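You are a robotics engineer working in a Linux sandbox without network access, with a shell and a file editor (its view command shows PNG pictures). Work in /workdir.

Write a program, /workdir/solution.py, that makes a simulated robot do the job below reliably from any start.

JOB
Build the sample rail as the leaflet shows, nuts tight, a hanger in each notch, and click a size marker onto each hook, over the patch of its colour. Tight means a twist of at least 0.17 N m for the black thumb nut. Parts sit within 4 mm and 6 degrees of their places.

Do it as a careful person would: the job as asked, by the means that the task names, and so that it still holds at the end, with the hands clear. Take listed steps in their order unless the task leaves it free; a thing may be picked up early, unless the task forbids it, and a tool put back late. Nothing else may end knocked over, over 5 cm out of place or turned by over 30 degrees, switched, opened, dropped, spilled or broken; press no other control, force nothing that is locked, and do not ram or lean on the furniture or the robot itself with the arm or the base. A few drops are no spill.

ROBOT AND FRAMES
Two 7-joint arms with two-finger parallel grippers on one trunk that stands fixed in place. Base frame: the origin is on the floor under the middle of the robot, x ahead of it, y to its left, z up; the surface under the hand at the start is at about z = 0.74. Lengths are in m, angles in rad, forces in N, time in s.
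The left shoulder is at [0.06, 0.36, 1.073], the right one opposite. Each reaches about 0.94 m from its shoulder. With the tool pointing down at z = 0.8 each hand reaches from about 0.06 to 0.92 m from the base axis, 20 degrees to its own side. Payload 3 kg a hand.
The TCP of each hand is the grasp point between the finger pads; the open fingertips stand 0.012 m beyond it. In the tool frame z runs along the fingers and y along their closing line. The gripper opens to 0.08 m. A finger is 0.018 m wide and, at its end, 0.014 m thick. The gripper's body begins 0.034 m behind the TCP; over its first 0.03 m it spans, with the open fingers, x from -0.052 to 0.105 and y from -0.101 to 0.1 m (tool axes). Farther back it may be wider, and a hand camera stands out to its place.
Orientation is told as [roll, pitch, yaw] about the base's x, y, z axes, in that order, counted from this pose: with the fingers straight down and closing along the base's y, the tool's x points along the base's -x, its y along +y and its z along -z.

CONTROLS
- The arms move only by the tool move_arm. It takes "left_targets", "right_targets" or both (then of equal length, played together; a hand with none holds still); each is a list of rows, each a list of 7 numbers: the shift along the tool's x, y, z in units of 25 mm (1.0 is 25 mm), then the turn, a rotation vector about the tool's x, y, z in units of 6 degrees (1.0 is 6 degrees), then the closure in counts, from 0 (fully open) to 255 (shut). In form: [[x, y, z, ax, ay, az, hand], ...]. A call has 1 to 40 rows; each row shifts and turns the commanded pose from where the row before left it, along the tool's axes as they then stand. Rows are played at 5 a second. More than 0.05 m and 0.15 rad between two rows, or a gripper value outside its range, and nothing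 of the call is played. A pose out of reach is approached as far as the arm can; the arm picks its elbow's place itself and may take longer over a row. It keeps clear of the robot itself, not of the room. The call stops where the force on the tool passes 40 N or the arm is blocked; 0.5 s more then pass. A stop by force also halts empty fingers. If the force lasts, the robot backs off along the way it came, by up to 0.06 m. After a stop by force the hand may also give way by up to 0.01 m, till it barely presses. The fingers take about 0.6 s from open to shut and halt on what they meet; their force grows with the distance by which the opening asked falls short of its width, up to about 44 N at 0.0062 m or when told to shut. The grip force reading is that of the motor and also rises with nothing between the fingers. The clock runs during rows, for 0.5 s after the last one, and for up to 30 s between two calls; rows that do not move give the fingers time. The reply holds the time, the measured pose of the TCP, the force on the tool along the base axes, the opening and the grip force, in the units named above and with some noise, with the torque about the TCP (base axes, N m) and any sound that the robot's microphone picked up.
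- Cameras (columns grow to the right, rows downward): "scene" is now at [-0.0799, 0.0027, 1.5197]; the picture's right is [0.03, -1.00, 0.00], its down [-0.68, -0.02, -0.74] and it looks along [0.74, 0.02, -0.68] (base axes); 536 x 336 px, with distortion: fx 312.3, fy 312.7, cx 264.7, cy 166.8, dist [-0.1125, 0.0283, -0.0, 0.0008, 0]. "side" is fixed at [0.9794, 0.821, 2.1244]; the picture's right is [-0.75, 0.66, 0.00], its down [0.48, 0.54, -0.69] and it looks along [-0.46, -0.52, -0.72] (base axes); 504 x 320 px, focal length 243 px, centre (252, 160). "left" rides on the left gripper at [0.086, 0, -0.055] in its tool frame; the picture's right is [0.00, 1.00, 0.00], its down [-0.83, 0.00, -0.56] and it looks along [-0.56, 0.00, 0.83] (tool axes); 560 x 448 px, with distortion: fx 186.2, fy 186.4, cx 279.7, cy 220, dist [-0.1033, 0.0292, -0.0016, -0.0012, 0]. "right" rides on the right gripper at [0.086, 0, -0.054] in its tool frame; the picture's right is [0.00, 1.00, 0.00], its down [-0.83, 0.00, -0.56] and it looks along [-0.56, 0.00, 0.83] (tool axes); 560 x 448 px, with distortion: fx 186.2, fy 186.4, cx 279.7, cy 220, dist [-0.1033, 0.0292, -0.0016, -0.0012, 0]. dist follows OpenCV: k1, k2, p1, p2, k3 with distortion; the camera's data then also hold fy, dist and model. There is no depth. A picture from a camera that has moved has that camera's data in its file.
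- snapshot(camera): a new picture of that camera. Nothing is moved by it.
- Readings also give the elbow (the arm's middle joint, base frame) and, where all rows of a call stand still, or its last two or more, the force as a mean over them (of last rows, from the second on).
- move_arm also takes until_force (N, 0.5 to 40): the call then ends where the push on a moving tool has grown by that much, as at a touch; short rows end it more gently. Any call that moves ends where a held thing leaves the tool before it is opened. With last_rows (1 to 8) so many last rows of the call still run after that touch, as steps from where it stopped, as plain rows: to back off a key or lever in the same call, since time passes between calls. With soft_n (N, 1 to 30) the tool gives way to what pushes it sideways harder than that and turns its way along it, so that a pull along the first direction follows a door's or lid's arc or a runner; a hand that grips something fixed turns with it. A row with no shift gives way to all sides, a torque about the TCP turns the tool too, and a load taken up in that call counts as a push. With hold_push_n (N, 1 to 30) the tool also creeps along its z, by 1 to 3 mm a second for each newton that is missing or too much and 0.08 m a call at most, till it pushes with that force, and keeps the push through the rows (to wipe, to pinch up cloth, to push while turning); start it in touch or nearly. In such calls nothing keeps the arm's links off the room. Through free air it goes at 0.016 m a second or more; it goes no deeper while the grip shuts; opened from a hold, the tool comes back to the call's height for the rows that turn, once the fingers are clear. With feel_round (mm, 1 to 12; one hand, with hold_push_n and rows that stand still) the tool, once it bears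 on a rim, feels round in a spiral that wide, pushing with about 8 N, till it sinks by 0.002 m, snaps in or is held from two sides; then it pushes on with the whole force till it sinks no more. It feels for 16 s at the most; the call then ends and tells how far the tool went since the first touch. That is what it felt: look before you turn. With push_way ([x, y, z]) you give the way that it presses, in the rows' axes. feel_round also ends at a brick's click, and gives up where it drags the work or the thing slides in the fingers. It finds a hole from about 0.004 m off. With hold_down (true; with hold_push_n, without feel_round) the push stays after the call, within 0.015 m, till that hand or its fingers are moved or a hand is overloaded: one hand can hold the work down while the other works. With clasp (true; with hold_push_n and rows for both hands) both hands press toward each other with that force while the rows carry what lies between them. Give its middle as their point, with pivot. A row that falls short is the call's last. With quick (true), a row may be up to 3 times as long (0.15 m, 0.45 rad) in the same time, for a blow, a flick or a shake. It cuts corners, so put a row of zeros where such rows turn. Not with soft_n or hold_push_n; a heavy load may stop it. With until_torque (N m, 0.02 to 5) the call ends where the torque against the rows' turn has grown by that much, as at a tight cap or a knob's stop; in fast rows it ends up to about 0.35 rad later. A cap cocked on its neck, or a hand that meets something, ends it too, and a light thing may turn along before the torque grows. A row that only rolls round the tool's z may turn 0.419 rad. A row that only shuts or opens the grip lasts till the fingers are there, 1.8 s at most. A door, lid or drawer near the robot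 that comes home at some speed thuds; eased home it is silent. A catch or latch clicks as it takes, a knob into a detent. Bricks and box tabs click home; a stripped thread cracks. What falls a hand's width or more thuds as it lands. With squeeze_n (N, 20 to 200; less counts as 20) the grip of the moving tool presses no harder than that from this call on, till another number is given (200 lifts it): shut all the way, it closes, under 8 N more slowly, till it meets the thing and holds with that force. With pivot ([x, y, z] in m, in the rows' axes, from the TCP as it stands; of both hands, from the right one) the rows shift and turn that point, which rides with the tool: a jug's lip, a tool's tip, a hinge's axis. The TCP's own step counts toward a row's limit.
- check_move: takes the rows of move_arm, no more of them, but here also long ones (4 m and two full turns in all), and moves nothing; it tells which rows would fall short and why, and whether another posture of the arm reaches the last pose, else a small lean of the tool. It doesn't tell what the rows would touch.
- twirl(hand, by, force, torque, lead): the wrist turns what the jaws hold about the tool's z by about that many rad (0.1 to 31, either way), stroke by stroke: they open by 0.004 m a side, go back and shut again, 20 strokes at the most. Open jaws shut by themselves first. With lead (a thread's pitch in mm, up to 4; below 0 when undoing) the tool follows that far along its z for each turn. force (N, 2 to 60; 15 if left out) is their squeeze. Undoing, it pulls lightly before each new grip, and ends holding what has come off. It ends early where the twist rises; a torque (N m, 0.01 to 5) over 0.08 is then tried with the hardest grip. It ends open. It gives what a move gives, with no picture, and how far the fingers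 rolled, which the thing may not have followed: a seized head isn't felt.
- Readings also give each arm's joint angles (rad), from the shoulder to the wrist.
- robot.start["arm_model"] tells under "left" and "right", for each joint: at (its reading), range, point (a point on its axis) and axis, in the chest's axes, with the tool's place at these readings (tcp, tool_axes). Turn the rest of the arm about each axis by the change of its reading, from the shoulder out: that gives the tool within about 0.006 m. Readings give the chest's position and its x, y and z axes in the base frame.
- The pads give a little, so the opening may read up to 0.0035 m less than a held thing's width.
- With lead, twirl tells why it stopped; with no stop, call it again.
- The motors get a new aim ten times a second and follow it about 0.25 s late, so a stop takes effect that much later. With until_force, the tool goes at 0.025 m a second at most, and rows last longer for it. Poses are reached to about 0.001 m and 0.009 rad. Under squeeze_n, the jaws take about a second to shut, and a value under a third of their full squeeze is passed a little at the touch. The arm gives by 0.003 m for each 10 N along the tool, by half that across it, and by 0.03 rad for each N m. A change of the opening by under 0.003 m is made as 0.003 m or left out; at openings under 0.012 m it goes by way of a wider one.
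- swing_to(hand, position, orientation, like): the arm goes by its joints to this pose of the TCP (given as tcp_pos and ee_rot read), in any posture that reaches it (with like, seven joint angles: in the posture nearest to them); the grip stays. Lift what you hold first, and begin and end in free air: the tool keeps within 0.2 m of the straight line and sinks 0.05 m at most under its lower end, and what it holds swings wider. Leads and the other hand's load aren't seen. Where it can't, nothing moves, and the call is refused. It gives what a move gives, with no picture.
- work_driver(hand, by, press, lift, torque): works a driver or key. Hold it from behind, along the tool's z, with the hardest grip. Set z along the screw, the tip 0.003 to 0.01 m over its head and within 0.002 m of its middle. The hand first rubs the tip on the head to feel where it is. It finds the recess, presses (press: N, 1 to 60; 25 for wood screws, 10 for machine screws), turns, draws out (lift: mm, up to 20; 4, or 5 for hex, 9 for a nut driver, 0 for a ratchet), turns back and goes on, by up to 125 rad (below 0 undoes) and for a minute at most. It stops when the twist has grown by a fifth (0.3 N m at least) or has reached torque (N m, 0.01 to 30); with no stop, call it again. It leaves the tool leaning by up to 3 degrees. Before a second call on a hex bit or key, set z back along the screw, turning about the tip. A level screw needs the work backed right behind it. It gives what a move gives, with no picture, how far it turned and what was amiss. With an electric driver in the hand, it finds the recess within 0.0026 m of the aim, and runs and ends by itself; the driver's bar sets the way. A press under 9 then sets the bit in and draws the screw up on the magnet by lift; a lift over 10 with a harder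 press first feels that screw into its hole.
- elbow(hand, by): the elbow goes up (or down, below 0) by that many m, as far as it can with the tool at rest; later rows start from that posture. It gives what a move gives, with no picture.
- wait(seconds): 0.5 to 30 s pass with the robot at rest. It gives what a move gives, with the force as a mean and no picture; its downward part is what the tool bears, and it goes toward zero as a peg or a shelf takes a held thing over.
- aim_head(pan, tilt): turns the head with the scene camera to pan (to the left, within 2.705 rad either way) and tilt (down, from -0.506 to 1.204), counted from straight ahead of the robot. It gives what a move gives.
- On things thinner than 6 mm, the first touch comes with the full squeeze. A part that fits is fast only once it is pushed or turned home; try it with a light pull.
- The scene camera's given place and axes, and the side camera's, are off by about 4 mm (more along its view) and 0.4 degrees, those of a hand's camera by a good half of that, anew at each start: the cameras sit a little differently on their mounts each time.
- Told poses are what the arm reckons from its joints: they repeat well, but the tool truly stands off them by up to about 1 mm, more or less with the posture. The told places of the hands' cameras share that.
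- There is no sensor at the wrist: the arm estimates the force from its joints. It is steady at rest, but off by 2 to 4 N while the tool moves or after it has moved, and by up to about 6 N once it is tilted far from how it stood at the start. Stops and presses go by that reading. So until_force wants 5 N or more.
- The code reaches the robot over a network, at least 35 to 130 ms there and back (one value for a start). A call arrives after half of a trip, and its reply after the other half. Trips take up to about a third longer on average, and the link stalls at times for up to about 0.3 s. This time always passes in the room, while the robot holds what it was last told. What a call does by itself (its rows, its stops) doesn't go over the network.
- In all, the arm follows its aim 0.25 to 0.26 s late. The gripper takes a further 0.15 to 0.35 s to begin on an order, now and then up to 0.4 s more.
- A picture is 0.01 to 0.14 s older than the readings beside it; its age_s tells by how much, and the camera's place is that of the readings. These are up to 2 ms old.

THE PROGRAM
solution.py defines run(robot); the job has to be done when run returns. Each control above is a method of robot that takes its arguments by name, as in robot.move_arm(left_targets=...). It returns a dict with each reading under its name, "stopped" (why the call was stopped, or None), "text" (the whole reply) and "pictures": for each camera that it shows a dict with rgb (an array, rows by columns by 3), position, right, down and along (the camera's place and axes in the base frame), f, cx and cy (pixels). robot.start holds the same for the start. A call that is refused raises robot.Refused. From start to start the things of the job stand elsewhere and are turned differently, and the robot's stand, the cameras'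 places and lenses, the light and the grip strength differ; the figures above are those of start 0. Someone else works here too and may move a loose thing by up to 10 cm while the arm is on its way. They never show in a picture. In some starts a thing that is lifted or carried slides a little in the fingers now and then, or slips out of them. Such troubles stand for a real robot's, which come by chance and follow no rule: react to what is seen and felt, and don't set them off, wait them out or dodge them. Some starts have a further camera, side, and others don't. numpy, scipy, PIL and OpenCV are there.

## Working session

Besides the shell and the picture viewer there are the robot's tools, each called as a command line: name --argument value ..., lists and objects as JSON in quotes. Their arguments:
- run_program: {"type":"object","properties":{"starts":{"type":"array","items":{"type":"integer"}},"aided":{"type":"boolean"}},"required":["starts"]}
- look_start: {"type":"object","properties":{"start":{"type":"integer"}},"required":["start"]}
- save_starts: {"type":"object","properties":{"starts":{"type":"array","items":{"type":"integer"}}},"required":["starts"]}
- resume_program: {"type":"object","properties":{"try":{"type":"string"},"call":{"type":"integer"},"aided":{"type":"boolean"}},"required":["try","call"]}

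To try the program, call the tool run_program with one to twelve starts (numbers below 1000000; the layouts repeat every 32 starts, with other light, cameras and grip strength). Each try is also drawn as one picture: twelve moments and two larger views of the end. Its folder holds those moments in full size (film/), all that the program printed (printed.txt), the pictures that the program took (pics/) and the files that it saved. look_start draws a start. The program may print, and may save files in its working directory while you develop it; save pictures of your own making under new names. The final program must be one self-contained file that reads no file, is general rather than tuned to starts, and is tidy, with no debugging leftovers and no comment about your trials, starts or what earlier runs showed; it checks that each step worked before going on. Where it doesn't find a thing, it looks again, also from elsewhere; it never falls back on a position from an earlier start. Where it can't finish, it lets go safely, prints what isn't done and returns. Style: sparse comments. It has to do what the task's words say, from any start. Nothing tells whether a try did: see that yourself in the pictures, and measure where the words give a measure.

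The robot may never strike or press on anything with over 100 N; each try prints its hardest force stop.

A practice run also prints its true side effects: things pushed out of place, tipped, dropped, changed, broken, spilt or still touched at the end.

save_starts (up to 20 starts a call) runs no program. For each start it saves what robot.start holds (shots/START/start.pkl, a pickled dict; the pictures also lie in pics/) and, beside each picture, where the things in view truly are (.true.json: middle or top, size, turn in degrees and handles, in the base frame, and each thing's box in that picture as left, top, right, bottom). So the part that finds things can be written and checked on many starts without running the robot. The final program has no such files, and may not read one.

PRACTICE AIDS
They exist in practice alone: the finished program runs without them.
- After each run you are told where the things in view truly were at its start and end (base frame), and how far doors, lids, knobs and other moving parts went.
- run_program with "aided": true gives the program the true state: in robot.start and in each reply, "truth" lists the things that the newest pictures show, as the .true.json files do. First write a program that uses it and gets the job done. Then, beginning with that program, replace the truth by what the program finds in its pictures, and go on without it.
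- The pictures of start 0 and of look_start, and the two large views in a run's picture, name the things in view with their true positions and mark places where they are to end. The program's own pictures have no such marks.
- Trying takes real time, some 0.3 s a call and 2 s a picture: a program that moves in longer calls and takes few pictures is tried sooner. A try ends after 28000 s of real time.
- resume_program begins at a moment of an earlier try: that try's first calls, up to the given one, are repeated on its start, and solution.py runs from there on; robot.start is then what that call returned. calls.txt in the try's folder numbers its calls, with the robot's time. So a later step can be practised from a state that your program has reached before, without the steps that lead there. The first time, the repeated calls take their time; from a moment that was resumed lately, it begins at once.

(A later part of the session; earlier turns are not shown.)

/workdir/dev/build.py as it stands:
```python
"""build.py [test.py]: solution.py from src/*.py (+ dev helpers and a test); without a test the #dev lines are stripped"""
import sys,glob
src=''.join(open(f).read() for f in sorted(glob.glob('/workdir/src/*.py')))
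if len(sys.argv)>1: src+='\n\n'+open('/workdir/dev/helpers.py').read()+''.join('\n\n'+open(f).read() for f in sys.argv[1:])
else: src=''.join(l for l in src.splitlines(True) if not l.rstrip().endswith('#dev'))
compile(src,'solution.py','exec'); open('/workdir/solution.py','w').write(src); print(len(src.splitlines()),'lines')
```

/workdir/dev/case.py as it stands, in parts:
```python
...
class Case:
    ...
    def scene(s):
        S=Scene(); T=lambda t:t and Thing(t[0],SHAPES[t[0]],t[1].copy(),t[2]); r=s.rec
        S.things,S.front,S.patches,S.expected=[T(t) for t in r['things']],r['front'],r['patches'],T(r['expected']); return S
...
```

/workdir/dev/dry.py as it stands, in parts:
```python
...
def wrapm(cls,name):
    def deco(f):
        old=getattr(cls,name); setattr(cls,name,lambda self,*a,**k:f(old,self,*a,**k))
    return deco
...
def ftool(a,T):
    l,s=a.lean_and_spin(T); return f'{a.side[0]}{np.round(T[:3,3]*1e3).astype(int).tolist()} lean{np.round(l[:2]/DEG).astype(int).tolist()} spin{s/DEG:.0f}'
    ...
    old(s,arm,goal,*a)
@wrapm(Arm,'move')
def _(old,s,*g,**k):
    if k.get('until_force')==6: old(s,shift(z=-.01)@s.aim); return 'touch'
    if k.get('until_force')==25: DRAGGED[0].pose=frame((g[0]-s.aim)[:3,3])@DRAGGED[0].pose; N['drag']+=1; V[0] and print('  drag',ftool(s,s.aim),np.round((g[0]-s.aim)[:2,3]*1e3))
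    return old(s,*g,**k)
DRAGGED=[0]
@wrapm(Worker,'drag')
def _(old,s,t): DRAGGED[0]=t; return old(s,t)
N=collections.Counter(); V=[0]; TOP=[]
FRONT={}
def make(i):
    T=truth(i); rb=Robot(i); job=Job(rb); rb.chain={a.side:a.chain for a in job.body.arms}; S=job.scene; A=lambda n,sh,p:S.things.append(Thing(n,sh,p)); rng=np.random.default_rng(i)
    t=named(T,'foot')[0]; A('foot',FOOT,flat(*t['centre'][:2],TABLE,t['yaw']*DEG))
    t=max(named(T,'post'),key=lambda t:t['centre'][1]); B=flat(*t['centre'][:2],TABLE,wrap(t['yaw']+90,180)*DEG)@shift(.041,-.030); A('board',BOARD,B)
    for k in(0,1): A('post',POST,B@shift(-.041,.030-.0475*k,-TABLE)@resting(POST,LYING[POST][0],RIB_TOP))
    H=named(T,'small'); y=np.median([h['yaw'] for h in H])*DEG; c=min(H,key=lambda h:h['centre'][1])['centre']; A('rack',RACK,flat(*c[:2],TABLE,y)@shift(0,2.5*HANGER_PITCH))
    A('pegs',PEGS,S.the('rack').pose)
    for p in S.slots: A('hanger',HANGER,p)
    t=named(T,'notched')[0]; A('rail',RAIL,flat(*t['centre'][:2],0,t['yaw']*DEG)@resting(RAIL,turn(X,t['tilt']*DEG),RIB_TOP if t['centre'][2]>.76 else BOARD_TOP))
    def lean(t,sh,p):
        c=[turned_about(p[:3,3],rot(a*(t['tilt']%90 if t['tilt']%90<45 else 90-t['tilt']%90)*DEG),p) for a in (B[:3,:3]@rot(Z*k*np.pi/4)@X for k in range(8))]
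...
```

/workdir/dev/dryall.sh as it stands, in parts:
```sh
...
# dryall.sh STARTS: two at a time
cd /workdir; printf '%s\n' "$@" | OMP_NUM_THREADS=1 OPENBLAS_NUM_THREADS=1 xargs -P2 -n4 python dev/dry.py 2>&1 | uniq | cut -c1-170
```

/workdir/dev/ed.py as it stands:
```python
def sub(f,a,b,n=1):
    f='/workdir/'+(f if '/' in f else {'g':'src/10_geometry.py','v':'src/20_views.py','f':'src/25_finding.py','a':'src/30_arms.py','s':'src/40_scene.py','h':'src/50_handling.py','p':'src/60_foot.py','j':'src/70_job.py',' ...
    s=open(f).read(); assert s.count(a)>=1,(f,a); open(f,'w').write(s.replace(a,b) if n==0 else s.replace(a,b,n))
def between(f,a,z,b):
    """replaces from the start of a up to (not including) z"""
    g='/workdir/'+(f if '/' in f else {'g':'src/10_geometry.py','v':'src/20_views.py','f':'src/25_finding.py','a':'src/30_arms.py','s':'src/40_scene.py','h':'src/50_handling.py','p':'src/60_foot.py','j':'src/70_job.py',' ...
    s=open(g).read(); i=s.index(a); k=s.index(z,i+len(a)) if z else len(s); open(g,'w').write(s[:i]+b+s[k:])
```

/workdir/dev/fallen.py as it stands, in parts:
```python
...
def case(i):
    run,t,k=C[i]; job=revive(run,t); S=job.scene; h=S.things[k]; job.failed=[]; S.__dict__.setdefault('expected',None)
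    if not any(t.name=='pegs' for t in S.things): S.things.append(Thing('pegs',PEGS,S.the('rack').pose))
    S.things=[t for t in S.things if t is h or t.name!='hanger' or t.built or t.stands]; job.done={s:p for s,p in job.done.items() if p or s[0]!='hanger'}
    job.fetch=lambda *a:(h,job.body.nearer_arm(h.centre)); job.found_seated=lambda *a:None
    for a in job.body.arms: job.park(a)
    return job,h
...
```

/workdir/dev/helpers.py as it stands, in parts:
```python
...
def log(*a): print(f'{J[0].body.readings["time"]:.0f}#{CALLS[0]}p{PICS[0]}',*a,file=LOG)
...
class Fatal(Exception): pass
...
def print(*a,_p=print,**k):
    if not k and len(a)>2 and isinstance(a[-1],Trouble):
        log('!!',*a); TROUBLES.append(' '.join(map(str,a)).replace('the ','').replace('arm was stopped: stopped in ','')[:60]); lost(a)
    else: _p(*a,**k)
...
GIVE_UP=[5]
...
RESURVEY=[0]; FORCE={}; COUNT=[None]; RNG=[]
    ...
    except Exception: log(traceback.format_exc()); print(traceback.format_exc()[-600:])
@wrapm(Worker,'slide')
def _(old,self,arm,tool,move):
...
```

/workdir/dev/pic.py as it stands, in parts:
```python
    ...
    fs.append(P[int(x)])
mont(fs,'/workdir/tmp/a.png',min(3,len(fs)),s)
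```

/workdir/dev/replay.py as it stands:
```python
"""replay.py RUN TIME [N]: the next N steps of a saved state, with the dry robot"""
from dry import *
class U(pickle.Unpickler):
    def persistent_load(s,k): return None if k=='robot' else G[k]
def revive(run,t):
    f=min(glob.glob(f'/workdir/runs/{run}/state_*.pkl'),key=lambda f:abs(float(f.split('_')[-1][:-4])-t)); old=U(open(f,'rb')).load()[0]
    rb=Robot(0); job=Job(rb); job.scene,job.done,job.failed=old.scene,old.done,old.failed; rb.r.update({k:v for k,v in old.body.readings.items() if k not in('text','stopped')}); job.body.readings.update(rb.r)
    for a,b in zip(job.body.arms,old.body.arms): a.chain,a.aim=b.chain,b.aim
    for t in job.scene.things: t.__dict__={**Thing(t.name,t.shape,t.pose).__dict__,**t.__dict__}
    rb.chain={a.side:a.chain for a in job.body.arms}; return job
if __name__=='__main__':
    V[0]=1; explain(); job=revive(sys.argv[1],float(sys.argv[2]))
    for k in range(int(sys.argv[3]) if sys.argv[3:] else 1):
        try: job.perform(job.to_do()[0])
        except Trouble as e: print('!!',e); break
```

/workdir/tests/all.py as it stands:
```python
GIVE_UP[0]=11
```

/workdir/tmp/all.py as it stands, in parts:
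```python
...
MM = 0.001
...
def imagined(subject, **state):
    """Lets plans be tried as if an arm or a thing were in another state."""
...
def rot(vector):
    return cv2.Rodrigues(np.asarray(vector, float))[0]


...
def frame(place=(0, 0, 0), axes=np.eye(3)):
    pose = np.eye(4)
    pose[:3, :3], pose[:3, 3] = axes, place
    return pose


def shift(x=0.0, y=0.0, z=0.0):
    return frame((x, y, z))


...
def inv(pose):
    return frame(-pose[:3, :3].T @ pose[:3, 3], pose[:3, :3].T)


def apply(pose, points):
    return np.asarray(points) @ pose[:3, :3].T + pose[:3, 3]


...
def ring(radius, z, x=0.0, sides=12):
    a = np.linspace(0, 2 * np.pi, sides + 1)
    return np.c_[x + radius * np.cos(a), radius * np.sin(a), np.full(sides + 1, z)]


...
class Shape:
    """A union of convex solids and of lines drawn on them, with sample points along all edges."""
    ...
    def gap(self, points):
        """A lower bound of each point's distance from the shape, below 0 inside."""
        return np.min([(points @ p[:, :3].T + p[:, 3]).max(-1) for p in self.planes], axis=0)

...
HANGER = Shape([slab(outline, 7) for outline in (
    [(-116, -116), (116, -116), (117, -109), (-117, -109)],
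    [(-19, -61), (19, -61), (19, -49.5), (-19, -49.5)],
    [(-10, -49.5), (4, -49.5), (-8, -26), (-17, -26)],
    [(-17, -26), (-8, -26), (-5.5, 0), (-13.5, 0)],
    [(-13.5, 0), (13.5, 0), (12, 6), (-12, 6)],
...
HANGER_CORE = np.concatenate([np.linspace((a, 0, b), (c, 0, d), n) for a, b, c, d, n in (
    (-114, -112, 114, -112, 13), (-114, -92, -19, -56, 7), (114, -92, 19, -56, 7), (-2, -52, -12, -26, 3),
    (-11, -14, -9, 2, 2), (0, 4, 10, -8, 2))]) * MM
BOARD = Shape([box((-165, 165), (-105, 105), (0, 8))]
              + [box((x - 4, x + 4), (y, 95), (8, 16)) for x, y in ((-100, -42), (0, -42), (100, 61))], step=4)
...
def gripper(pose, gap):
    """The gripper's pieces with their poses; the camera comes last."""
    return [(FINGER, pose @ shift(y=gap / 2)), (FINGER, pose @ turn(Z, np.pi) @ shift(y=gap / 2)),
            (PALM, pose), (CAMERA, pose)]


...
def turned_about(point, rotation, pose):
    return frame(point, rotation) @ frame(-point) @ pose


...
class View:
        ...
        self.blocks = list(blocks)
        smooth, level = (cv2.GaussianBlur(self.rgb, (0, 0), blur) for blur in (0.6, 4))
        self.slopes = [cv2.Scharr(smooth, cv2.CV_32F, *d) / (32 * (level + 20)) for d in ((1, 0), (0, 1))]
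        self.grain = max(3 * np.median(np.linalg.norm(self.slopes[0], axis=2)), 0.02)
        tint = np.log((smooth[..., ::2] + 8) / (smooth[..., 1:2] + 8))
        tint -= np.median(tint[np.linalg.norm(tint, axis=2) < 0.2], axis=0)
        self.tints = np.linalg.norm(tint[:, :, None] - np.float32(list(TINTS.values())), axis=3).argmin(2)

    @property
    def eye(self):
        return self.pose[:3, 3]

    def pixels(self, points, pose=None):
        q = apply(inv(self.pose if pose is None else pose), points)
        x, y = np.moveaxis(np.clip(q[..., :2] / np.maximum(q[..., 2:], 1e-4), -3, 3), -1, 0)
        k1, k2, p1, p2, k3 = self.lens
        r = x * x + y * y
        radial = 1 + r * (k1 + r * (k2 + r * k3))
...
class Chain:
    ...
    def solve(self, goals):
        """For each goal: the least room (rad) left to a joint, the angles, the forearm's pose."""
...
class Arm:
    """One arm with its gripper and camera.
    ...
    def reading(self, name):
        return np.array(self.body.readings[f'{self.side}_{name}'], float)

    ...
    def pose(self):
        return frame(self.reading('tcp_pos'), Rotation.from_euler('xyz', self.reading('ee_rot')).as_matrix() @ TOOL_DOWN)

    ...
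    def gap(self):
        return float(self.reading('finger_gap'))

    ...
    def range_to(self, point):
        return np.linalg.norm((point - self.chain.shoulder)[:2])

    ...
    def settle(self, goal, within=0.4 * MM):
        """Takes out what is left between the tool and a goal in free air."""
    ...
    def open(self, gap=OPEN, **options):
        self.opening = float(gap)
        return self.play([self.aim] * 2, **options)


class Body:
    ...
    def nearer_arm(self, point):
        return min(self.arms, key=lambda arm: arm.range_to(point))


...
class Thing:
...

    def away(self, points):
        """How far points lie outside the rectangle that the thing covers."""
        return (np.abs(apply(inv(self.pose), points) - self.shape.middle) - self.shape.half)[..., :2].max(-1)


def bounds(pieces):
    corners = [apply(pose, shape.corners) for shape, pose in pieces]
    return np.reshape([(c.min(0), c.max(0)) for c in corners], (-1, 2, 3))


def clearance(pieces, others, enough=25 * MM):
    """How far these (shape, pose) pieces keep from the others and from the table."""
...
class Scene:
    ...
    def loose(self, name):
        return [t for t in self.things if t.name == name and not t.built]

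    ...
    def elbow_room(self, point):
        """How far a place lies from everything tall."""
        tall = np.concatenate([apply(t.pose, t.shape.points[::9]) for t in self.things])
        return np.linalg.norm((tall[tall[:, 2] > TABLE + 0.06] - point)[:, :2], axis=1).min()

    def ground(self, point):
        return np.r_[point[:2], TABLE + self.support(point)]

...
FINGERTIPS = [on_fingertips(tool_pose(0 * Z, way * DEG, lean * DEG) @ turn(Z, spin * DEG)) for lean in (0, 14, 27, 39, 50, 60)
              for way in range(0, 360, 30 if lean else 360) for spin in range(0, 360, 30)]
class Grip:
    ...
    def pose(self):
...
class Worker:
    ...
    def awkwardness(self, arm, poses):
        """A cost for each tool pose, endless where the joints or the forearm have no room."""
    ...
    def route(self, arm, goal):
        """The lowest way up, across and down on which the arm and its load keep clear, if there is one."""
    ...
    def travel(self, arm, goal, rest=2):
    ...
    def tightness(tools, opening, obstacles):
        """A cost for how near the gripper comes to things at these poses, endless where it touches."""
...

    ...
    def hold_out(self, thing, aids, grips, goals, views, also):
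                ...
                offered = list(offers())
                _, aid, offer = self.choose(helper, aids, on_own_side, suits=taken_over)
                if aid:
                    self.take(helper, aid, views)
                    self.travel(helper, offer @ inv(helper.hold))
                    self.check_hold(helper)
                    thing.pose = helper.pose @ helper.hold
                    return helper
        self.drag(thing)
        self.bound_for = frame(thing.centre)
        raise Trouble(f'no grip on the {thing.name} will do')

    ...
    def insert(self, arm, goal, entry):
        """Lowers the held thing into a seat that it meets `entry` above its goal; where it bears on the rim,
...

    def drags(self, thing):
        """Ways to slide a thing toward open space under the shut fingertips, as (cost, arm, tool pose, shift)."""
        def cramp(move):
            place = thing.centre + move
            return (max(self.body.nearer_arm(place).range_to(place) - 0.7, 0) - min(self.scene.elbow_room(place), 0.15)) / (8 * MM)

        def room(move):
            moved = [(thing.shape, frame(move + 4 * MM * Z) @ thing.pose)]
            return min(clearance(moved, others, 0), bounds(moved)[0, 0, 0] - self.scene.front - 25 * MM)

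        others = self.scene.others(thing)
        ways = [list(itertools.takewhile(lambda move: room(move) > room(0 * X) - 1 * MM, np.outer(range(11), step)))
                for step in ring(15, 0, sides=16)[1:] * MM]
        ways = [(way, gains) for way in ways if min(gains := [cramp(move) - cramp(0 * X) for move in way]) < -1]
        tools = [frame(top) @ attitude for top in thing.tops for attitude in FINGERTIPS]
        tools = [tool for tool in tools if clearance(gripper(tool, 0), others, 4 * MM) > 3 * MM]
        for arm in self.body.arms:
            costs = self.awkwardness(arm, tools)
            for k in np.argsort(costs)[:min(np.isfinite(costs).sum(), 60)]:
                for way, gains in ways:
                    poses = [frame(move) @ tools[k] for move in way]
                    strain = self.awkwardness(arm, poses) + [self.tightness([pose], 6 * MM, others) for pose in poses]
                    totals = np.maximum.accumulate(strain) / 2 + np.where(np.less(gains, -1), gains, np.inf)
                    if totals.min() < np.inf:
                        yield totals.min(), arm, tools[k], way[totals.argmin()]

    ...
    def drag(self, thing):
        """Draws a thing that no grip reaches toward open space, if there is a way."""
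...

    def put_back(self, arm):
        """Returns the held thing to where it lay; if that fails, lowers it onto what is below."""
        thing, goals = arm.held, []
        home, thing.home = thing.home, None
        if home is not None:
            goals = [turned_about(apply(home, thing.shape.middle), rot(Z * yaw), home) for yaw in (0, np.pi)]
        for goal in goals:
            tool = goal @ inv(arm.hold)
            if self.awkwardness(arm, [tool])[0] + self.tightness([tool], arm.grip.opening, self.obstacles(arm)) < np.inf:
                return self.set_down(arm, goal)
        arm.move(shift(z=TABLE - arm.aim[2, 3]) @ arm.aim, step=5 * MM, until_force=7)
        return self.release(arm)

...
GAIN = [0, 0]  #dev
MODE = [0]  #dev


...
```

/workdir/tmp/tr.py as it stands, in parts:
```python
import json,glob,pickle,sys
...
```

```bash
cd /workdir/dev; python - <<'E'
from ed import *
between('s','    @property\n    def tops','    def away','')
sub('g','BOARD = Shape(','HANGER_OPENING = np.array([(x, 0, -85 - 0.18 * max(abs(x) - 19, 0)) for x in range(-96, 97, 16)]) * MM\nBOARD = Shape(')
between('h','    def drags(self, thing):','    def put_back','''    def tows(self, hanger):
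        """Ways to draw a hanger toward open space with the shut fingertips in its frame, as (cost, arm, tool pose, shift)."""
        def cramp(move):
            place = hanger.centre + move
            return (max(self.body.nearer_arm(place).range_to(place) - 0.7, 0) - min(self.scene.elbow_room(place), 0.15)) / (8 * MM)

        def room(move):
            moved = [(HANGER, frame(move + 4 * MM * Z) @ hanger.pose)]
            return min(clearance(moved, others, 0), bounds(moved)[0, 0, 0] - self.scene.front - 25 * MM)

        others = self.scene.others(hanger)
        ways = [list(itertools.takewhile(lambda move: room(move) > room(0 * X) - 1 * MM, np.outer(range(11), step)))
                for step in ring(15, 0, sides=16)[1:] * MM]
        ways = [(way, gains) for way in ways if min(gains := [cramp(move) - cramp(0 * X) for move in way]) < -1]
        tools = [frame(np.maximum(place - 5 * MM * Z, self.scene.ground(place) + 2.5 * MM * Z)) @ attitude
                 for place in apply(hanger.pose, HANGER_OPENING) for attitude in FINGERTIPS]
        tools = [tool for tool in tools if clearance(gripper(tool, 0), self.scene.others(), 3 * MM) > 2 * MM]
        for arm in self.body.arms:
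            costs = self.awkwardness(arm, tools)
            for k in np.argsort(costs)[:min(np.isfinite(costs).sum(), 60)]:
                for way, gains in ways:
                    poses = [frame(move) @ tools[k] for move in way]
                    strain = self.awkwardness(arm, poses) + [self.tightness([pose], 2 * MM, others) for pose in poses]
                    totals = np.maximum.accumulate(strain) / 2 + np.where(np.less(gains, -1), gains, np.inf)
                    if totals.min() < np.inf:
                        yield totals.min(), arm, tools[k], way[totals.argmin()]

    def tow(self, hanger):
        """Draws a hanger that no grip reaches toward open space, if there is a way."""
        for _, arm, tool, move in sorted(self.tows(hanger), key=lambda tow: tow[0])[:30]:
            above = shift(z=15 * MM) @ tool
            with imagined(arm, opening=0), imagined(arm.other, grip=None):
                reached = self.route(arm, above) and self.route(arm, frame(move) @ above)
            if reached:
                arm.open(0)
                self.travel(arm, above)
                arm.settle(above)
                if not arm.move(tool, step=3 * MM, until_force=7):
                    arm.move(frame(move) @ tool, step=5 * MM, until_force=9)
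                self.move(arm, shift(z=15 * MM) @ arm.pose, step=8 * MM)
                break

''')
sub('h','        self.drag(thing)\n','        if thing.shape is HANGER and not thing.stands:\n            self.tow(thing)\n')
sub('h','\nMODE = [0]  #dev','')
between('d',"@wrapm(Worker,'slide')",None,'''@wrapm(Worker,'tow')
def _(old,self,t):
    mv=Arm.move
    def spy(arm,*a,**k):
        p=arm.pose; r=mv(arm,*a,**k)
        if 'until_force' in k: log('  tow',ftool(arm,p),'asked',np.round((a[0]-p)[:3,3]*1e3),'went',np.round((arm.pose-p)[:3,3]*1e3),arm.reading('ft_force'))
        return r
    Arm.move=spy; t0=time.process_time()
    try: old(self,t)
    finally: Arm.move=mv
    log('  towed',f'cpu{time.process_time()-t0:.0f}')
''')
between('dev/dry.py',"@wrapm(Arm,'move')","N=collections",'''@wrapm(Arm,'move')
def _(old,s,*g,**k):
    if k.get('until_force')==9:
        h=DRAGGED[0]; c0=h.centre; P=[s.aim]+s.way(s.aim,g[0],.001,1); N['drag']+=1; S=DRAGGED[1]
        free=lambda p:clearance([(HANGER,shift(z=.004)@p)],S.others(h),0); f0=free(h.pose)
        for a,b in zip(P,P[1:]):
            pts=apply(h.pose,HANGER.points); gap=np.min([sh.gap(apply(inv(p),pts)) for sh,p in gripper(b,0)[:2]],0)
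            if gap.min()<0:
                r=(pts[gap.argmin()]-apply(h.pose,(0,0,-.08)))[:2]; t=np.array([-r[1],r[0]]); f=np.linalg.solve(np.eye(2)+np.outer(t,t)/.08**2,(b-a)[:2,3])
                new=[frame(np.r_[f,0])@turned_about(apply(h.pose,(0,0,-.08)),rot(Z*(t@f)/.08**2),h.pose),frame((b-a)[:3,3])@h.pose]
                new=[p for p in new if free(p)>f0-.003]
                if not new: break
                h.pose=new[0]
        V[0] and print('  drag',ftool(s,s.aim),np.round((g[0]-s.aim)[:2,3]*1e3),np.round((h.centre-c0)*1e3))
        return old(s,b,**k)
    return old(s,*g,**k)
DRAGGED=[0,0]
@wrapm(Worker,'tow')
def _(old,s,t): DRAGGED[:]=t,s.scene; return old(s,t)
''')
E
cat sv.py | head -20; cd ..; python dev/build.py tests/all.py; cd dev; (python fallen.py 2 6 9 > ../tmp/f1.txt 2>&1 &  python fallen.py 14 29 30 > ../tmp/f2.txt 2>&1; wait); cat ../tmp/f1.txt ../tmp/f2.txt | sed 's/  */ /g'
```

```text
"""dev helpers on top of the src modules"""
import glob,json,pickle,sys,re,time
sys.path.insert(0,'/workdir/dev'); sys.path.insert(0,'/workdir/tmp')
from mont import mont
exec(compile(''.join(open(f).read() for f in sorted(glob.glob('/workdir/src/*.py'))),'/workdir/tmp/all.py','exec'))
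open('/workdir/tmp/all.py','w').write(''.join(open(f).read() for f in sorted(glob.glob('/workdir/src/*.py'))))
np.set_printoptions(precision=4,suppress=True,linewidth=160)
def load(f):
    d=json.load(open(f[:-4]+'.json')); d['rgb']=cv2.imread(f)[:,:,::-1].copy(); return d
def draw(view,items,s=3,pad=25,gain=1.0,others=(),full=False,text=''):
    im=cv2.resize(np.clip(view.rgb[:,:,::-1]*gain,0,255).astype(np.uint8),None,fx=s,fy=s,interpolation=cv2.INTER_CUBIC); U=[]
    for k,(sh,T) in enumerate(items):
        p,n,w,_,fr=outline(sh,T,view,others); p=p[fr]; uv=(view.pixels(apply(T,p))+0.5)*s-0.5; U.append(uv)
        for q in uv: cv2.circle(im,(int(round(q[0]*4)),int(round(q[1]*4))),3,[(255,0,255),(0,255,0),(255,255,0)][k%3],-1,cv2.LINE_AA,2)
    if not full and sum(map(len,U)):
        U=np.concatenate(U); a=np.maximum(U.min(0)-pad*s,0).astype(int); b=(U.max(0)+pad*s).astype(int); im=im[a[1]:b[1],a[0]:b[0]].copy()
    cv2.putText(im,text,(2,12),0,0.45,(0,255,255),1)
    return im
def fitbox(im,w,h):
    s=min(w/im.shape[1],h/im.shape[0]); return cv2.resize(im,None,fx=s,fy=s,interpolation=cv2.INTER_AREA if s<1 else cv2.INTER_CUBIC)
2387 lines
2 193 n1 [127. -37. 749.] yaw149 tilt94 !! no grip on the hanger will do cpu16 
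6 205 n2 [135. -73. 750.] yaw169 tilt93 !! no grip on the hanger will do cpu18 
9 210 n0 [ 84. -91. 750.] yaw138 tilt88 !! no grip on the hanger will do cpu17 
14 215 n1 [ 44. 171. 769.] yaw56 tilt87 ok drag[33. 2.] l[ 0. -112.]t-10s0 r[0. 0.]t0s0 cpu123 
29 429 n0 [102. -21. 751.] yaw126 tilt87 !! no grip on the hanger will do cpu15 
30 430 n4 [152. 136. 759.] yaw-169 tilt80 !! no grip on the hanger will do drag[ 6. 29.] cpu36 
```

```bash
cd /workdir/dev; cat > ../tmp/tw.py <<'E'
import sys; sys.path.insert(0,'/workdir/dev')
from fallen import *
ims=[]
for i in (2,6,9,29,30,14):
    job,h=case(i); S=job.scene; im=np.full((440,440,3),255,np.uint8); c=h.centre
    px=lambda p:(int(220-(p[1]-c[1])*1000),int(220-(p[0]-c[0])*1000))
    for t in S.things:
        for p in apply(t.pose,t.shape.points): cv2.circle(im,px(p),0,(0,0,255) if t is h else (0,0,0) if p[2]<.79 else (255,150,0),-1)
    for dx in np.arange(-.15,.15,.015):
      for dy in np.arange(-.15,.15,.015):
        p=S.ground(c+(dx,dy,0))+2.5*MM*Z
        if not 0.003<HANGER.gap(apply(inv(h.pose),p))<.02: continue
        T=[frame(p)@a for a in FINGERTIPS]; T=[t for t in T if clearance(gripper(t,0),S.others(),3*MM)>2*MM]
        n=sum(np.isfinite(job.awkwardness(a,T)).sum() for a in job.body.arms)
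        cv2.circle(im,px(p),1 if not n else 2+int(np.log2(n)),(0,160,0) if n else (150,150,150),-1)
    cv2.putText(im,str(i),(5,20),0,.6,(0,0,0)); ims.append(im)
cv2.imwrite('/workdir/tmp/a.png',np.vstack([np.hstack(ims[:3]),np.hstack(ims[3:])]))
E
time python ../tmp/tw.py
```

```text
real	6m12.361s
user	6m12.208s
sys	0m0.264s
```

View /workdir/tmp/a.png

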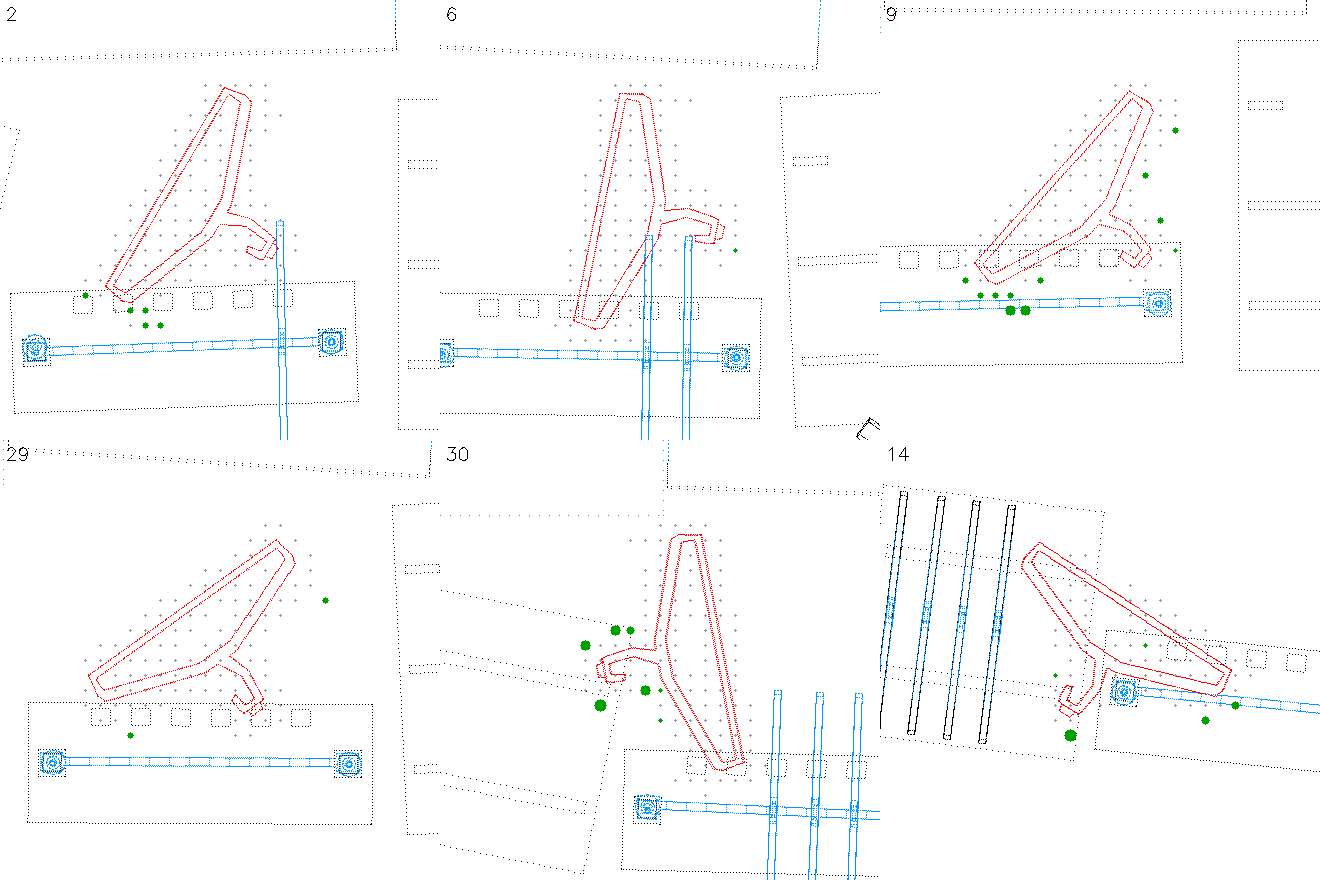

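```bash
cd /workdir/dev; python - <<'E'
from ed import *
between('g','HANGER_OPENING','BOARD = Shape(','')
sub('h','''    def tows(self, hanger):
        """Ways to draw a hanger toward open space with the shut fingertips in its frame, as (cost, arm, tool pose, shift)."""''','''    def drags(self, hanger):
        """Ways to slide a flat hanger toward open space under the shut fingertips, as (cost, arm, tool pose, shift)."""''')
between('h','        tools = [frame(np.maximum(place','        for arm in self.body.arms:\n            costs','''        tools = [frame(place + 3.5 * MM * Z) @ attitude for place in apply(hanger.pose, HANGER_CORE[::2]) for attitude in FINGERTIPS]
        tools = [tool for tool in tools if clearance(gripper(tool, 0), others, 4 * MM) > 3 * MM]
''')
sub('h','self.tightness([pose], 2 * MM, others)','self.tightness([pose], 6 * MM, others)')
between('h','    def tow(self, hanger):','    def put_back','''    def drag(self, hanger):
        """Draws a flat hanger that no grip reaches toward open space, if there is a way."""
        for _, arm, tool, move in sorted(self.drags(hanger), key=lambda drag: drag[0])[:30]:
            above = shift(z=10 * MM) @ tool
            with imagined(arm, opening=0), imagined(arm.other, grip=None):
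                reached = self.route(arm, above) and self.route(arm, frame(move) @ above)
            if reached:
                arm.open(0)
                self.travel(arm, above)
                arm.settle(above)
                if arm.move(shift(z=-8 * MM) @ tool, step=2 * MM, until_force=6):
                    arm.move(arm.aim, arm.aim, frame(move) @ arm.aim, step=3 * MM, hold_push_n=8, push_way=(-arm.aim[2, :3]).tolist())
                arm.aim = arm.pose
                self.move(arm, shift(z=12 * MM) @ arm.aim, step=6 * MM)
                break

''')
sub('h','''        if thing.shape is HANGER and not thing.stands:
            self.tow(thing)
''','''        if thing.shape is HANGER and abs(thing.pose[2, 1]) > 0.9:
            self.drag(thing)
''')
sub('d',"@wrapm(Worker,'tow')","@wrapm(Worker,'drag')")
sub('d',"if 'until_force' in k: log('  tow'","if 'until_force' in k or 'hold_push_n' in k: log('  tow'")
between('dev/dry.py',"@wrapm(Arm,'move')","N=collections",'''@wrapm(Arm,'move')
def _(old,s,*g,**k):
    if k.get('until_force')==6: old(s,shift(z=-.01)@s.aim); return 'touch'
    if k.get('hold_push_n'): DRAGGED[0].pose=frame((g[-1]-s.aim)[:3,3])@DRAGGED[0].pose; N['drag']+=1; V[0] and print('  drag',ftool(s,s.aim),np.round((g[-1]-s.aim)[:2,3]*1e3))
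    return old(s,*g,**k)
DRAGGED=[0]
@wrapm(Worker,'drag')
def _(old,s,t): DRAGGED[0]=t; return old(s,t)
''')
E
cd ..; cat > tests/r1.py <<'E'
RESURVEY[0]=1; GIVE_UP[0]=9
@wrapm(Job,'fetch')
def _(old,self,name,seat):
    h=[t for t in self.scene.loose(name) if not t.stands]
    return (h[0],self.body.nearer_arm(h[0].centre)) if h and name=='hanger' else old(self,name,seat)
FIRST=[]
def WANT(step):
    FIRST.append(step); return step==FIRST[0]
@wrapm(Job,'perform')
def _(old,self,step):
    if FIRST and step!=FIRST[0]: raise Fatal()
    old(self,step)
E
python dev/build.py tests/r1.py; python dev/smoke.py 40 | tail -2
```

```text
2397 lines
```

resume_program --try "038_start429" --call 328 --aided true

```text
start 429: the program ran to its end; ended at 1360 s after 141 calls; force stops 0; side effects: none; picture: runs/041_start429/film.png
truly, at the start (base frame, m): rail foot middle [0.758, 0.043, 0.759], turned 125.0 degrees; rail post middle [0.718, -0.252, 0.765], turned -87.0 degrees; rail post middle [0.72, -0.3, 0.765], turned -87.0 degrees; notched rail middle [0.757, -0.202, 0.765], turned 3.0 degrees; small hanger middle [0.743, 0.462, 0.812], turned 17.0 degrees; small hanger middle [0.753, 0.427, 0.812], turned 17.0 degrees; small hanger middle [0.764, 0.393, 0.812], turned 17.0 degrees; small hanger middle [0.774, 0.358, 0.812], turned 17.0 degrees; small hanger middle [0.785, 0.324, 0.812], turned 17.0 degrees; small hanger middle [0.796, 0.289, 0.812], turned 17.0 degrees; black thumb nut middle [0.869, -0.243, 0.754], turned -177.0 degrees; black thumb nut middle [0.851, -0.301, 0.754], turned -35.0 degrees; yellow size marker middle [0.791, -0.353, 0.758], turned 3.0 degrees; orange size marker middle [0.582, -0.261, 0.753], turned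 55.0 degrees; red size marker middle [0.845, -0.351, 0.758], turned 3.0 degrees; purple size marker middle [0.732, -0.353, 0.756], turned -128.0 degrees
truly, at the end (base frame, m): rail foot middle [0.662, 0.026, 0.759], turned 90.0 degrees; rail post middle [0.662, -0.122, 0.842], turned 0.0 degrees; rail post middle [0.663, 0.174, 0.842], turned -92.0 degrees; notched rail middle [0.664, 0.027, 0.918], turned 90.0 degrees; small hanger middle [0.743, 0.462, 0.812], turned 17.0 degrees; small hanger middle [0.753, 0.427, 0.812], turned 17.0 degrees; small hanger middle [0.764, 0.393, 0.812], turned 17.0 degrees; small hanger middle [0.774, 0.358, 0.812], turned 17.0 degrees; small hanger middle [0.785, 0.324, 0.812], turned 17.0 degrees; small hanger middle [0.663, -0.072, 0.872], turned 180.0 degrees; black thumb nut middle [0.663, 0.174, 0.929], turned 140.0 degrees; black thumb nut middle [0.662, -0.122, 0.929], turned -21.0 degrees; yellow size marker middle [0.791, -0.353, 0.758], turned 3.0 degrees; orange size marker middle [0.582, -0.261, 0.752], turned 55.0 degrees; red size marker middle [0.845, -0.351, 0.758], turned 3.0 degrees; purple size marker middle [0.732, -0.353, 0.756], turned -128.0 degrees
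Not done: [('hanger', 1)]
JUDGE ['yellow[-279.0, -129.0, -182.0]a3t0', 'hanger1[-38.0, -1.0, 0.0]a0t0'] 2.2 2 2
```

```bash
cd /workdir; grep -v judge runs/041_start429/log.txt | sed 's/\.0\b//g; s/, /,/g; s/the force on the tool changed by as much as was asked[^]]*//' | cut -c1-200
```

```text
1029#336p2   swing left [-0.339,-0.412,-0.005,2.475,-0.002,1.08,-0.346]
1036#342p5 survey 0.547 foot[662,27,760] leaf[1037,3,870] boar[760,-278,748] rack[769,377,744] pegs[769,377,757] hang[785,325,813] hang[775,359,813] hang[765,394,813] hang[744,463,813] hang[754,429,81
1049#343p5 == hanger 0 cpu14 [-0,-0]
1056#347p7   refit 2 s0.61  rail [664,28,918] err[-0.3,0.7,0.4] y89.8 t0 /y90 t0
1063#351p9   refit 2 s0.68  hanger [766,6,752] err[1.1,2.2,3.3] y125.7 t82.9 /y126 t85
1063#351p9   handover hanger [724.5,-23.6,758.7] [-82.9,0.4,125.7]
1104#355p9    ["stopped in row 9 (left hand): ] [[-0.3,0.9,1.2]]
1104#355p9   tow l[759,99,773] lean[-7,12] spin-30 asked [  0.  -0. -18.] went [  0.  -1. -10.] [-0.3  0.9  1.2]
1114#357p9   tow l[760,98,763] lean[-7,12] spin-30 asked [0. 0. 0.] went [ 47. 110.   0.] [ 0.2 -2.1  7.1]
1115#358p9   towed cpu25
1115#358p9 !! hanger 0 - no grip on the hanger will do
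1138#372p14 survey 0.547 foot[662,27,760] leaf[1037,3,870] boar[760,-278,748] rack[769,377,744] pegs[769,377,757] hang[786,325,813] hang[775,359,813] hang[765,394,813] hang[744,463,813] hang[754,429,8
1152#373p14 == hanger 0 cpu60 [0.1,0.1]
1160#377p15   elbow {'hand': 'left','by': 0.017433728559579142} None
1161#379p16   refit 2 s0.62  rail [664,28,919] err[-0.2,0.7,0.6] y89.8 t0 /y90 t0
1171#383p18   refit 2 s0.65  hanger [829,116,745] err[1.3,2.2,2.4] y135 t88.8 /y135 t90
1171#383p18   handover hanger [792.8,79.8,746.5] [-88.8,0.2,135]
1210#386p19   refine 3 s0.62  hanger [829,116,745] err[1.1,2.4,2.5] y134.9 t88.4 /y135 t90
1215#389p19   grasp gap10.1 34.7 l[790,196,758] lean[-30,-3] spin97
1228#393p20   hold [0.45 0.25] gap10.1 d[0.2,0.6,5.2][-0.5,1,0.9] hanger [622,200,1017] err[-0.7,2.7,1.4] y179.1 t89.9 /y179 t91 | before [-2.5,5.7,4.3]
1228#393p20   held out l[536,229,1032] lean[-10,-27] spin-200 [621.3,147.6,1017.1] [-89.7,1.1,179.1] cpu35.2
1234#396p21   refine 1 s0.76  hanger [624,196,1017] err[0.9,-1.5,1.1] y178.9 t91.1 /y179 t91
1239#399p21   grasp gap6.1 34.7 r[623,134,1016] lean[91,-2] spin-2
1250#403p21   swing left [-0.339,-0.414,-0.003,2.477,-0.003,1.075,-0.346]
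1250#403p21   picked [-0. -1. -0.] [0. 0. 0.] tilt0 -> r[744,-74,956] lean[0,-30] spin-0 cpu36.1
1258#406p22   hold [0.7  0.68] gap5.8 d[0,-0,2.8][0,0,0] hanger [698,-74,893] err[2.4,-0.5,4.7] y-179.9 t0.4 /y-180 t2 | before [2.4,-0.5,7.5]
1258#406p22   refine 3 s0.63  rail [664,27,918] err[-0.2,0.2,0.4] y89.8 t0 /y90 t0
1264#412p22    ["stopped in row 3 (right hand): ] [[-0.7,-1,0.7]]
1267#413p22 !! hanger 0 - the hanger does not go into its notch
1272#415p22    ["stopped in row 10 (right hand): ] [[1.2,0.4,0.8]]
1278#419p22   swing right [0.162,-0.464,-0.466,2.47,-0.227,1.103,-0.152]
1280#421p22   swing right [0.136,-0.457,-0.443,2.47,-0.213,1.1,-0.171]
1284#424p23   swing right [0.166,-0.463,-0.469,2.468,-0.229,1.103,-0.157]
1297#433p26   swing right [0.166,-0.463,-0.469,2.468,-0.225,1.105,-0.154]
1297#434p27 survey 0.547 foot[662,27,760] leaf[1037,3,870] boar[760,-278,748] rack[769,377,744] pegs[769,377,757] hang[785,325,813] hang[775,359,813] hang[765,394,813] hang[744,463,813] hang[754,429,8
1311#435p27 == hanger 0 cpu114 [-0.1,-0.5]
1312#436p27   swing right [0.164,-0.463,-0.469,2.468,-0.225,1.103,-0.154]
1317#439p28   swing right [0.131,-0.454,-0.438,2.468,-0.208,1.101,-0.169]
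1320#441p29   refit 2 s0.61  rail [664,28,918] err[-0.4,1.1,0.4] y89.8 t0 /y90 t0
1328#445p30   refine 1 s0.90  hanger [796,-75,810] err[-0.5,0.4,-0.3] y179.8 t2.6 /y180 t3
1333#448p30   grasp gap6.5 35 r[798,-74,872] lean[0,3] spin-0
1334#449p30   picked [-0. -1. -0.] [0. 0. 0.] tilt0 -> r[743,7,956] lean[0,-30] spin-0 cpu0.6
1341#452p31   hold [0.71 0.68] gap6.5 d[0,0,0][0,0,0] hanger [698,-72,896] err[-0.1,0,-0.8] y179.8 t0.3 /y180 t1 | before [-0.1,0,-0.8]
1341#452p31   refine 3 s0.62  rail [664,27,918] err[-0.3,0.5,0.3] y89.8 t0 /y90 t0
1351#462p32   refine 1 s0.80  hanger [664,-72,872] err[0.7,-0.3,-0.5] y179.8 t0.5 /y180 t0
1357#465p32   swing right [0.176,-0.466,-0.478,2.47,-0.23,1.103,-0.148]
1359#466p32 end cpu117
```

resume_program --try "038_start430" --call 416 --aided true

```text
start 430: the program ran to its end; ended at 1594 s after 160 calls; force stops 0; side effects: none; picture: runs/042_start430/film.png
truly, at the start (base frame, m): rail foot middle [0.74, -0.055, 0.759], turned 136.0 degrees; rail post middle [0.713, -0.35, 0.765], turned -90.0 degrees; rail post middle [0.713, -0.398, 0.765], turned -90.0 degrees; notched rail middle [0.755, -0.302, 0.765], turned 0.0 degrees; small hanger middle [0.756, 0.369, 0.812], turned -11.0 degrees; small hanger middle [0.749, 0.333, 0.812], turned -11.0 degrees; small hanger middle [0.742, 0.298, 0.812], turned -11.0 degrees; small hanger middle [0.735, 0.263, 0.812], turned -11.0 degrees; small hanger middle [0.728, 0.227, 0.812], turned -11.0 degrees; small hanger middle [0.721, 0.192, 0.812], turned -11.0 degrees; black thumb nut middle [0.865, -0.348, 0.754], turned 180.0 degrees; black thumb nut middle [0.877, -0.439, 0.754], turned -22.0 degrees; yellow size marker middle [0.644,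 -0.457, 0.756], turned -173.0 degrees; orange size marker middle [0.599, -0.475, 0.756], turned -18.0 degrees; red size marker middle [0.77, -0.445, 0.756], turned 39.0 degrees; purple size marker middle [0.702, -0.497, 0.753], turned -141.0 degrees
truly, at the end (base frame, m): rail foot middle [0.655, -0.017, 0.759], turned 88.0 degrees; rail post middle [0.65, -0.165, 0.842], turned -3.0 degrees; rail post middle [0.66, 0.131, 0.842], turned -3.0 degrees; notched rail middle [0.655, -0.017, 0.918], turned 88.0 degrees; small hanger middle [0.744, 0.386, 0.812], turned -10.0 degrees; small hanger middle [0.815, 0.143, 0.749], turned -153.0 degrees; small hanger middle [0.657, 0.005, 0.872], turned 178.0 degrees; small hanger middle [0.654, -0.037, 0.872], turned 178.0 degrees; small hanger middle [0.653, -0.076, 0.872], turned 178.0 degrees; small hanger middle [0.65, -0.115, 0.872], turned 177.0 degrees; black thumb nut middle [0.65, -0.165, 0.929], turned -134.0 degrees; black thumb nut middle [0.66, 0.131, 0.929], turned 23.0 degrees; yellow size marker middle [0.644, -0.457, 0.756], turned -173.0 degrees; orange size marker middle [0.599, -0.475, 0.756], turned -18.0 degrees; red size marker middle [0.77, -0.445, 0.756], turned 39.0 degrees; purple size marker middle [0.702, -0.497, 0.753], turned -141.0 degrees
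Not done: [('hanger', 5)]
JUDGE ['yellow[-340.0, -4.0, -184.0]a9t90', 'orange[-400.0, 40.0, -184.0]a16t90'] 2.5 1 6
```

```bash
cd /workdir; cat > dev/lg.sh <<'E'
#!/bin/bash
# lg.sh RUN [from] [to] [width]
awk -F'#' -v a=${2:-0} -v b=${3:-99999} '$1+0>=a && $1+0<=b' /workdir/runs/$1/log.txt | grep -v "judge\|swing \|elbow\|as much as was asked" | sed 's/\.0\b//g; s/, /,/g; s/; the commanded pose[^]]*//; s/  */ /g; s/foot\[.*pegs\[[^]]*\]//' | cut -c1-${4:-170}
E
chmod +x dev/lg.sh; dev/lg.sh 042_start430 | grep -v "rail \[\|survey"
```

```text
1171#430p5 == hanger 4 cpu13 [-0.3,-0]
1193#439p9 refit 2 s0.69 hanger [805,118,761] err[-0.7,-1.6,1.4] y-169.1 t77.7 /y-169 t80
1193#439p9 handover hanger [796.1,167.8,772.5] [77.6,-2.1,-169.1]
1228#445p9 tow l[790,165,804] lean[-23,14] spin-0 asked [ 0. 0. -18.] went [ 1. 1. -14.] [0.8 1.4 1. ]
1233#446p9 tow l[791,166,790] lean[-23,13] spin0 asked [0. 0. 0.] went [ 0. 42. -13.] [-0.5 -3.9 7.1]
1234#447p9 towed cpu16
1234#447p9 !! hanger 4 - no grip on the hanger will do
1270#462p14 == hanger 4 cpu52 [-0.1,-0.2]
1293#472p18 refit 2 s0.63 hanger [818,135,752] err[-0.3,-1.6,3.3] y-161.2 t82.8 /y-161 t85
1293#472p18 handover hanger [801.2,183.8,758.7] [82.8,0.3,-161.2]
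1322#475p19 refine 3 s0.63 hanger [819,136,752] err[0.7,-1.2,2.6] y-161.6 t82.8 /y-161 t85
1329#479p19 !! hanger 4 - the hanger is not between the pads
1364#494p24 == hanger 4 cpu88 [0.2,-0.1]
1387#503p28 refit 2 s0.67 hanger [815,142,753] err[0,-1.3,3.8] y-153.2 t82.5 /y-153 t85
1387#503p28 handover hanger [791.9,187.2,759.5] [82.5,0.5,-153.2]
1387#503p28 towed cpu9
1387#503p28 !! hanger 4 - no grip on the hanger will do
1437#518p33 == hanger 4 cpu117 [0.3,-0.2]
1459#528p37 refit 2 s0.65 hanger [815,142,753] err[-0.3,-1.3,3.9] y-153.2 t82.4 /y-153 t85
1459#528p37 handover hanger [791.7,187.2,759.7] [82.4,0.5,-153.2]
1459#528p37 towed cpu10
1459#528p37 !! hanger 4 - no grip on the hanger will do
1515#546p42 == hanger 4 cpu149 [-0.4,-0.1]
1538#557p46 refit 2 s0.67 hanger [815,142,753] err[-0.2,-1.2,3.9] y-153.2 t82.5 /y-153 t85
1538#557p46 handover hanger [791.7,187.3,759.7] [82.5,0.5,-153.2]
1538#557p46 towed cpu9
1538#557p46 !! hanger 4 - no grip on the hanger will do
1538#557p46 !! SKIP hanger 4
1593#573p51 end cpu181
```

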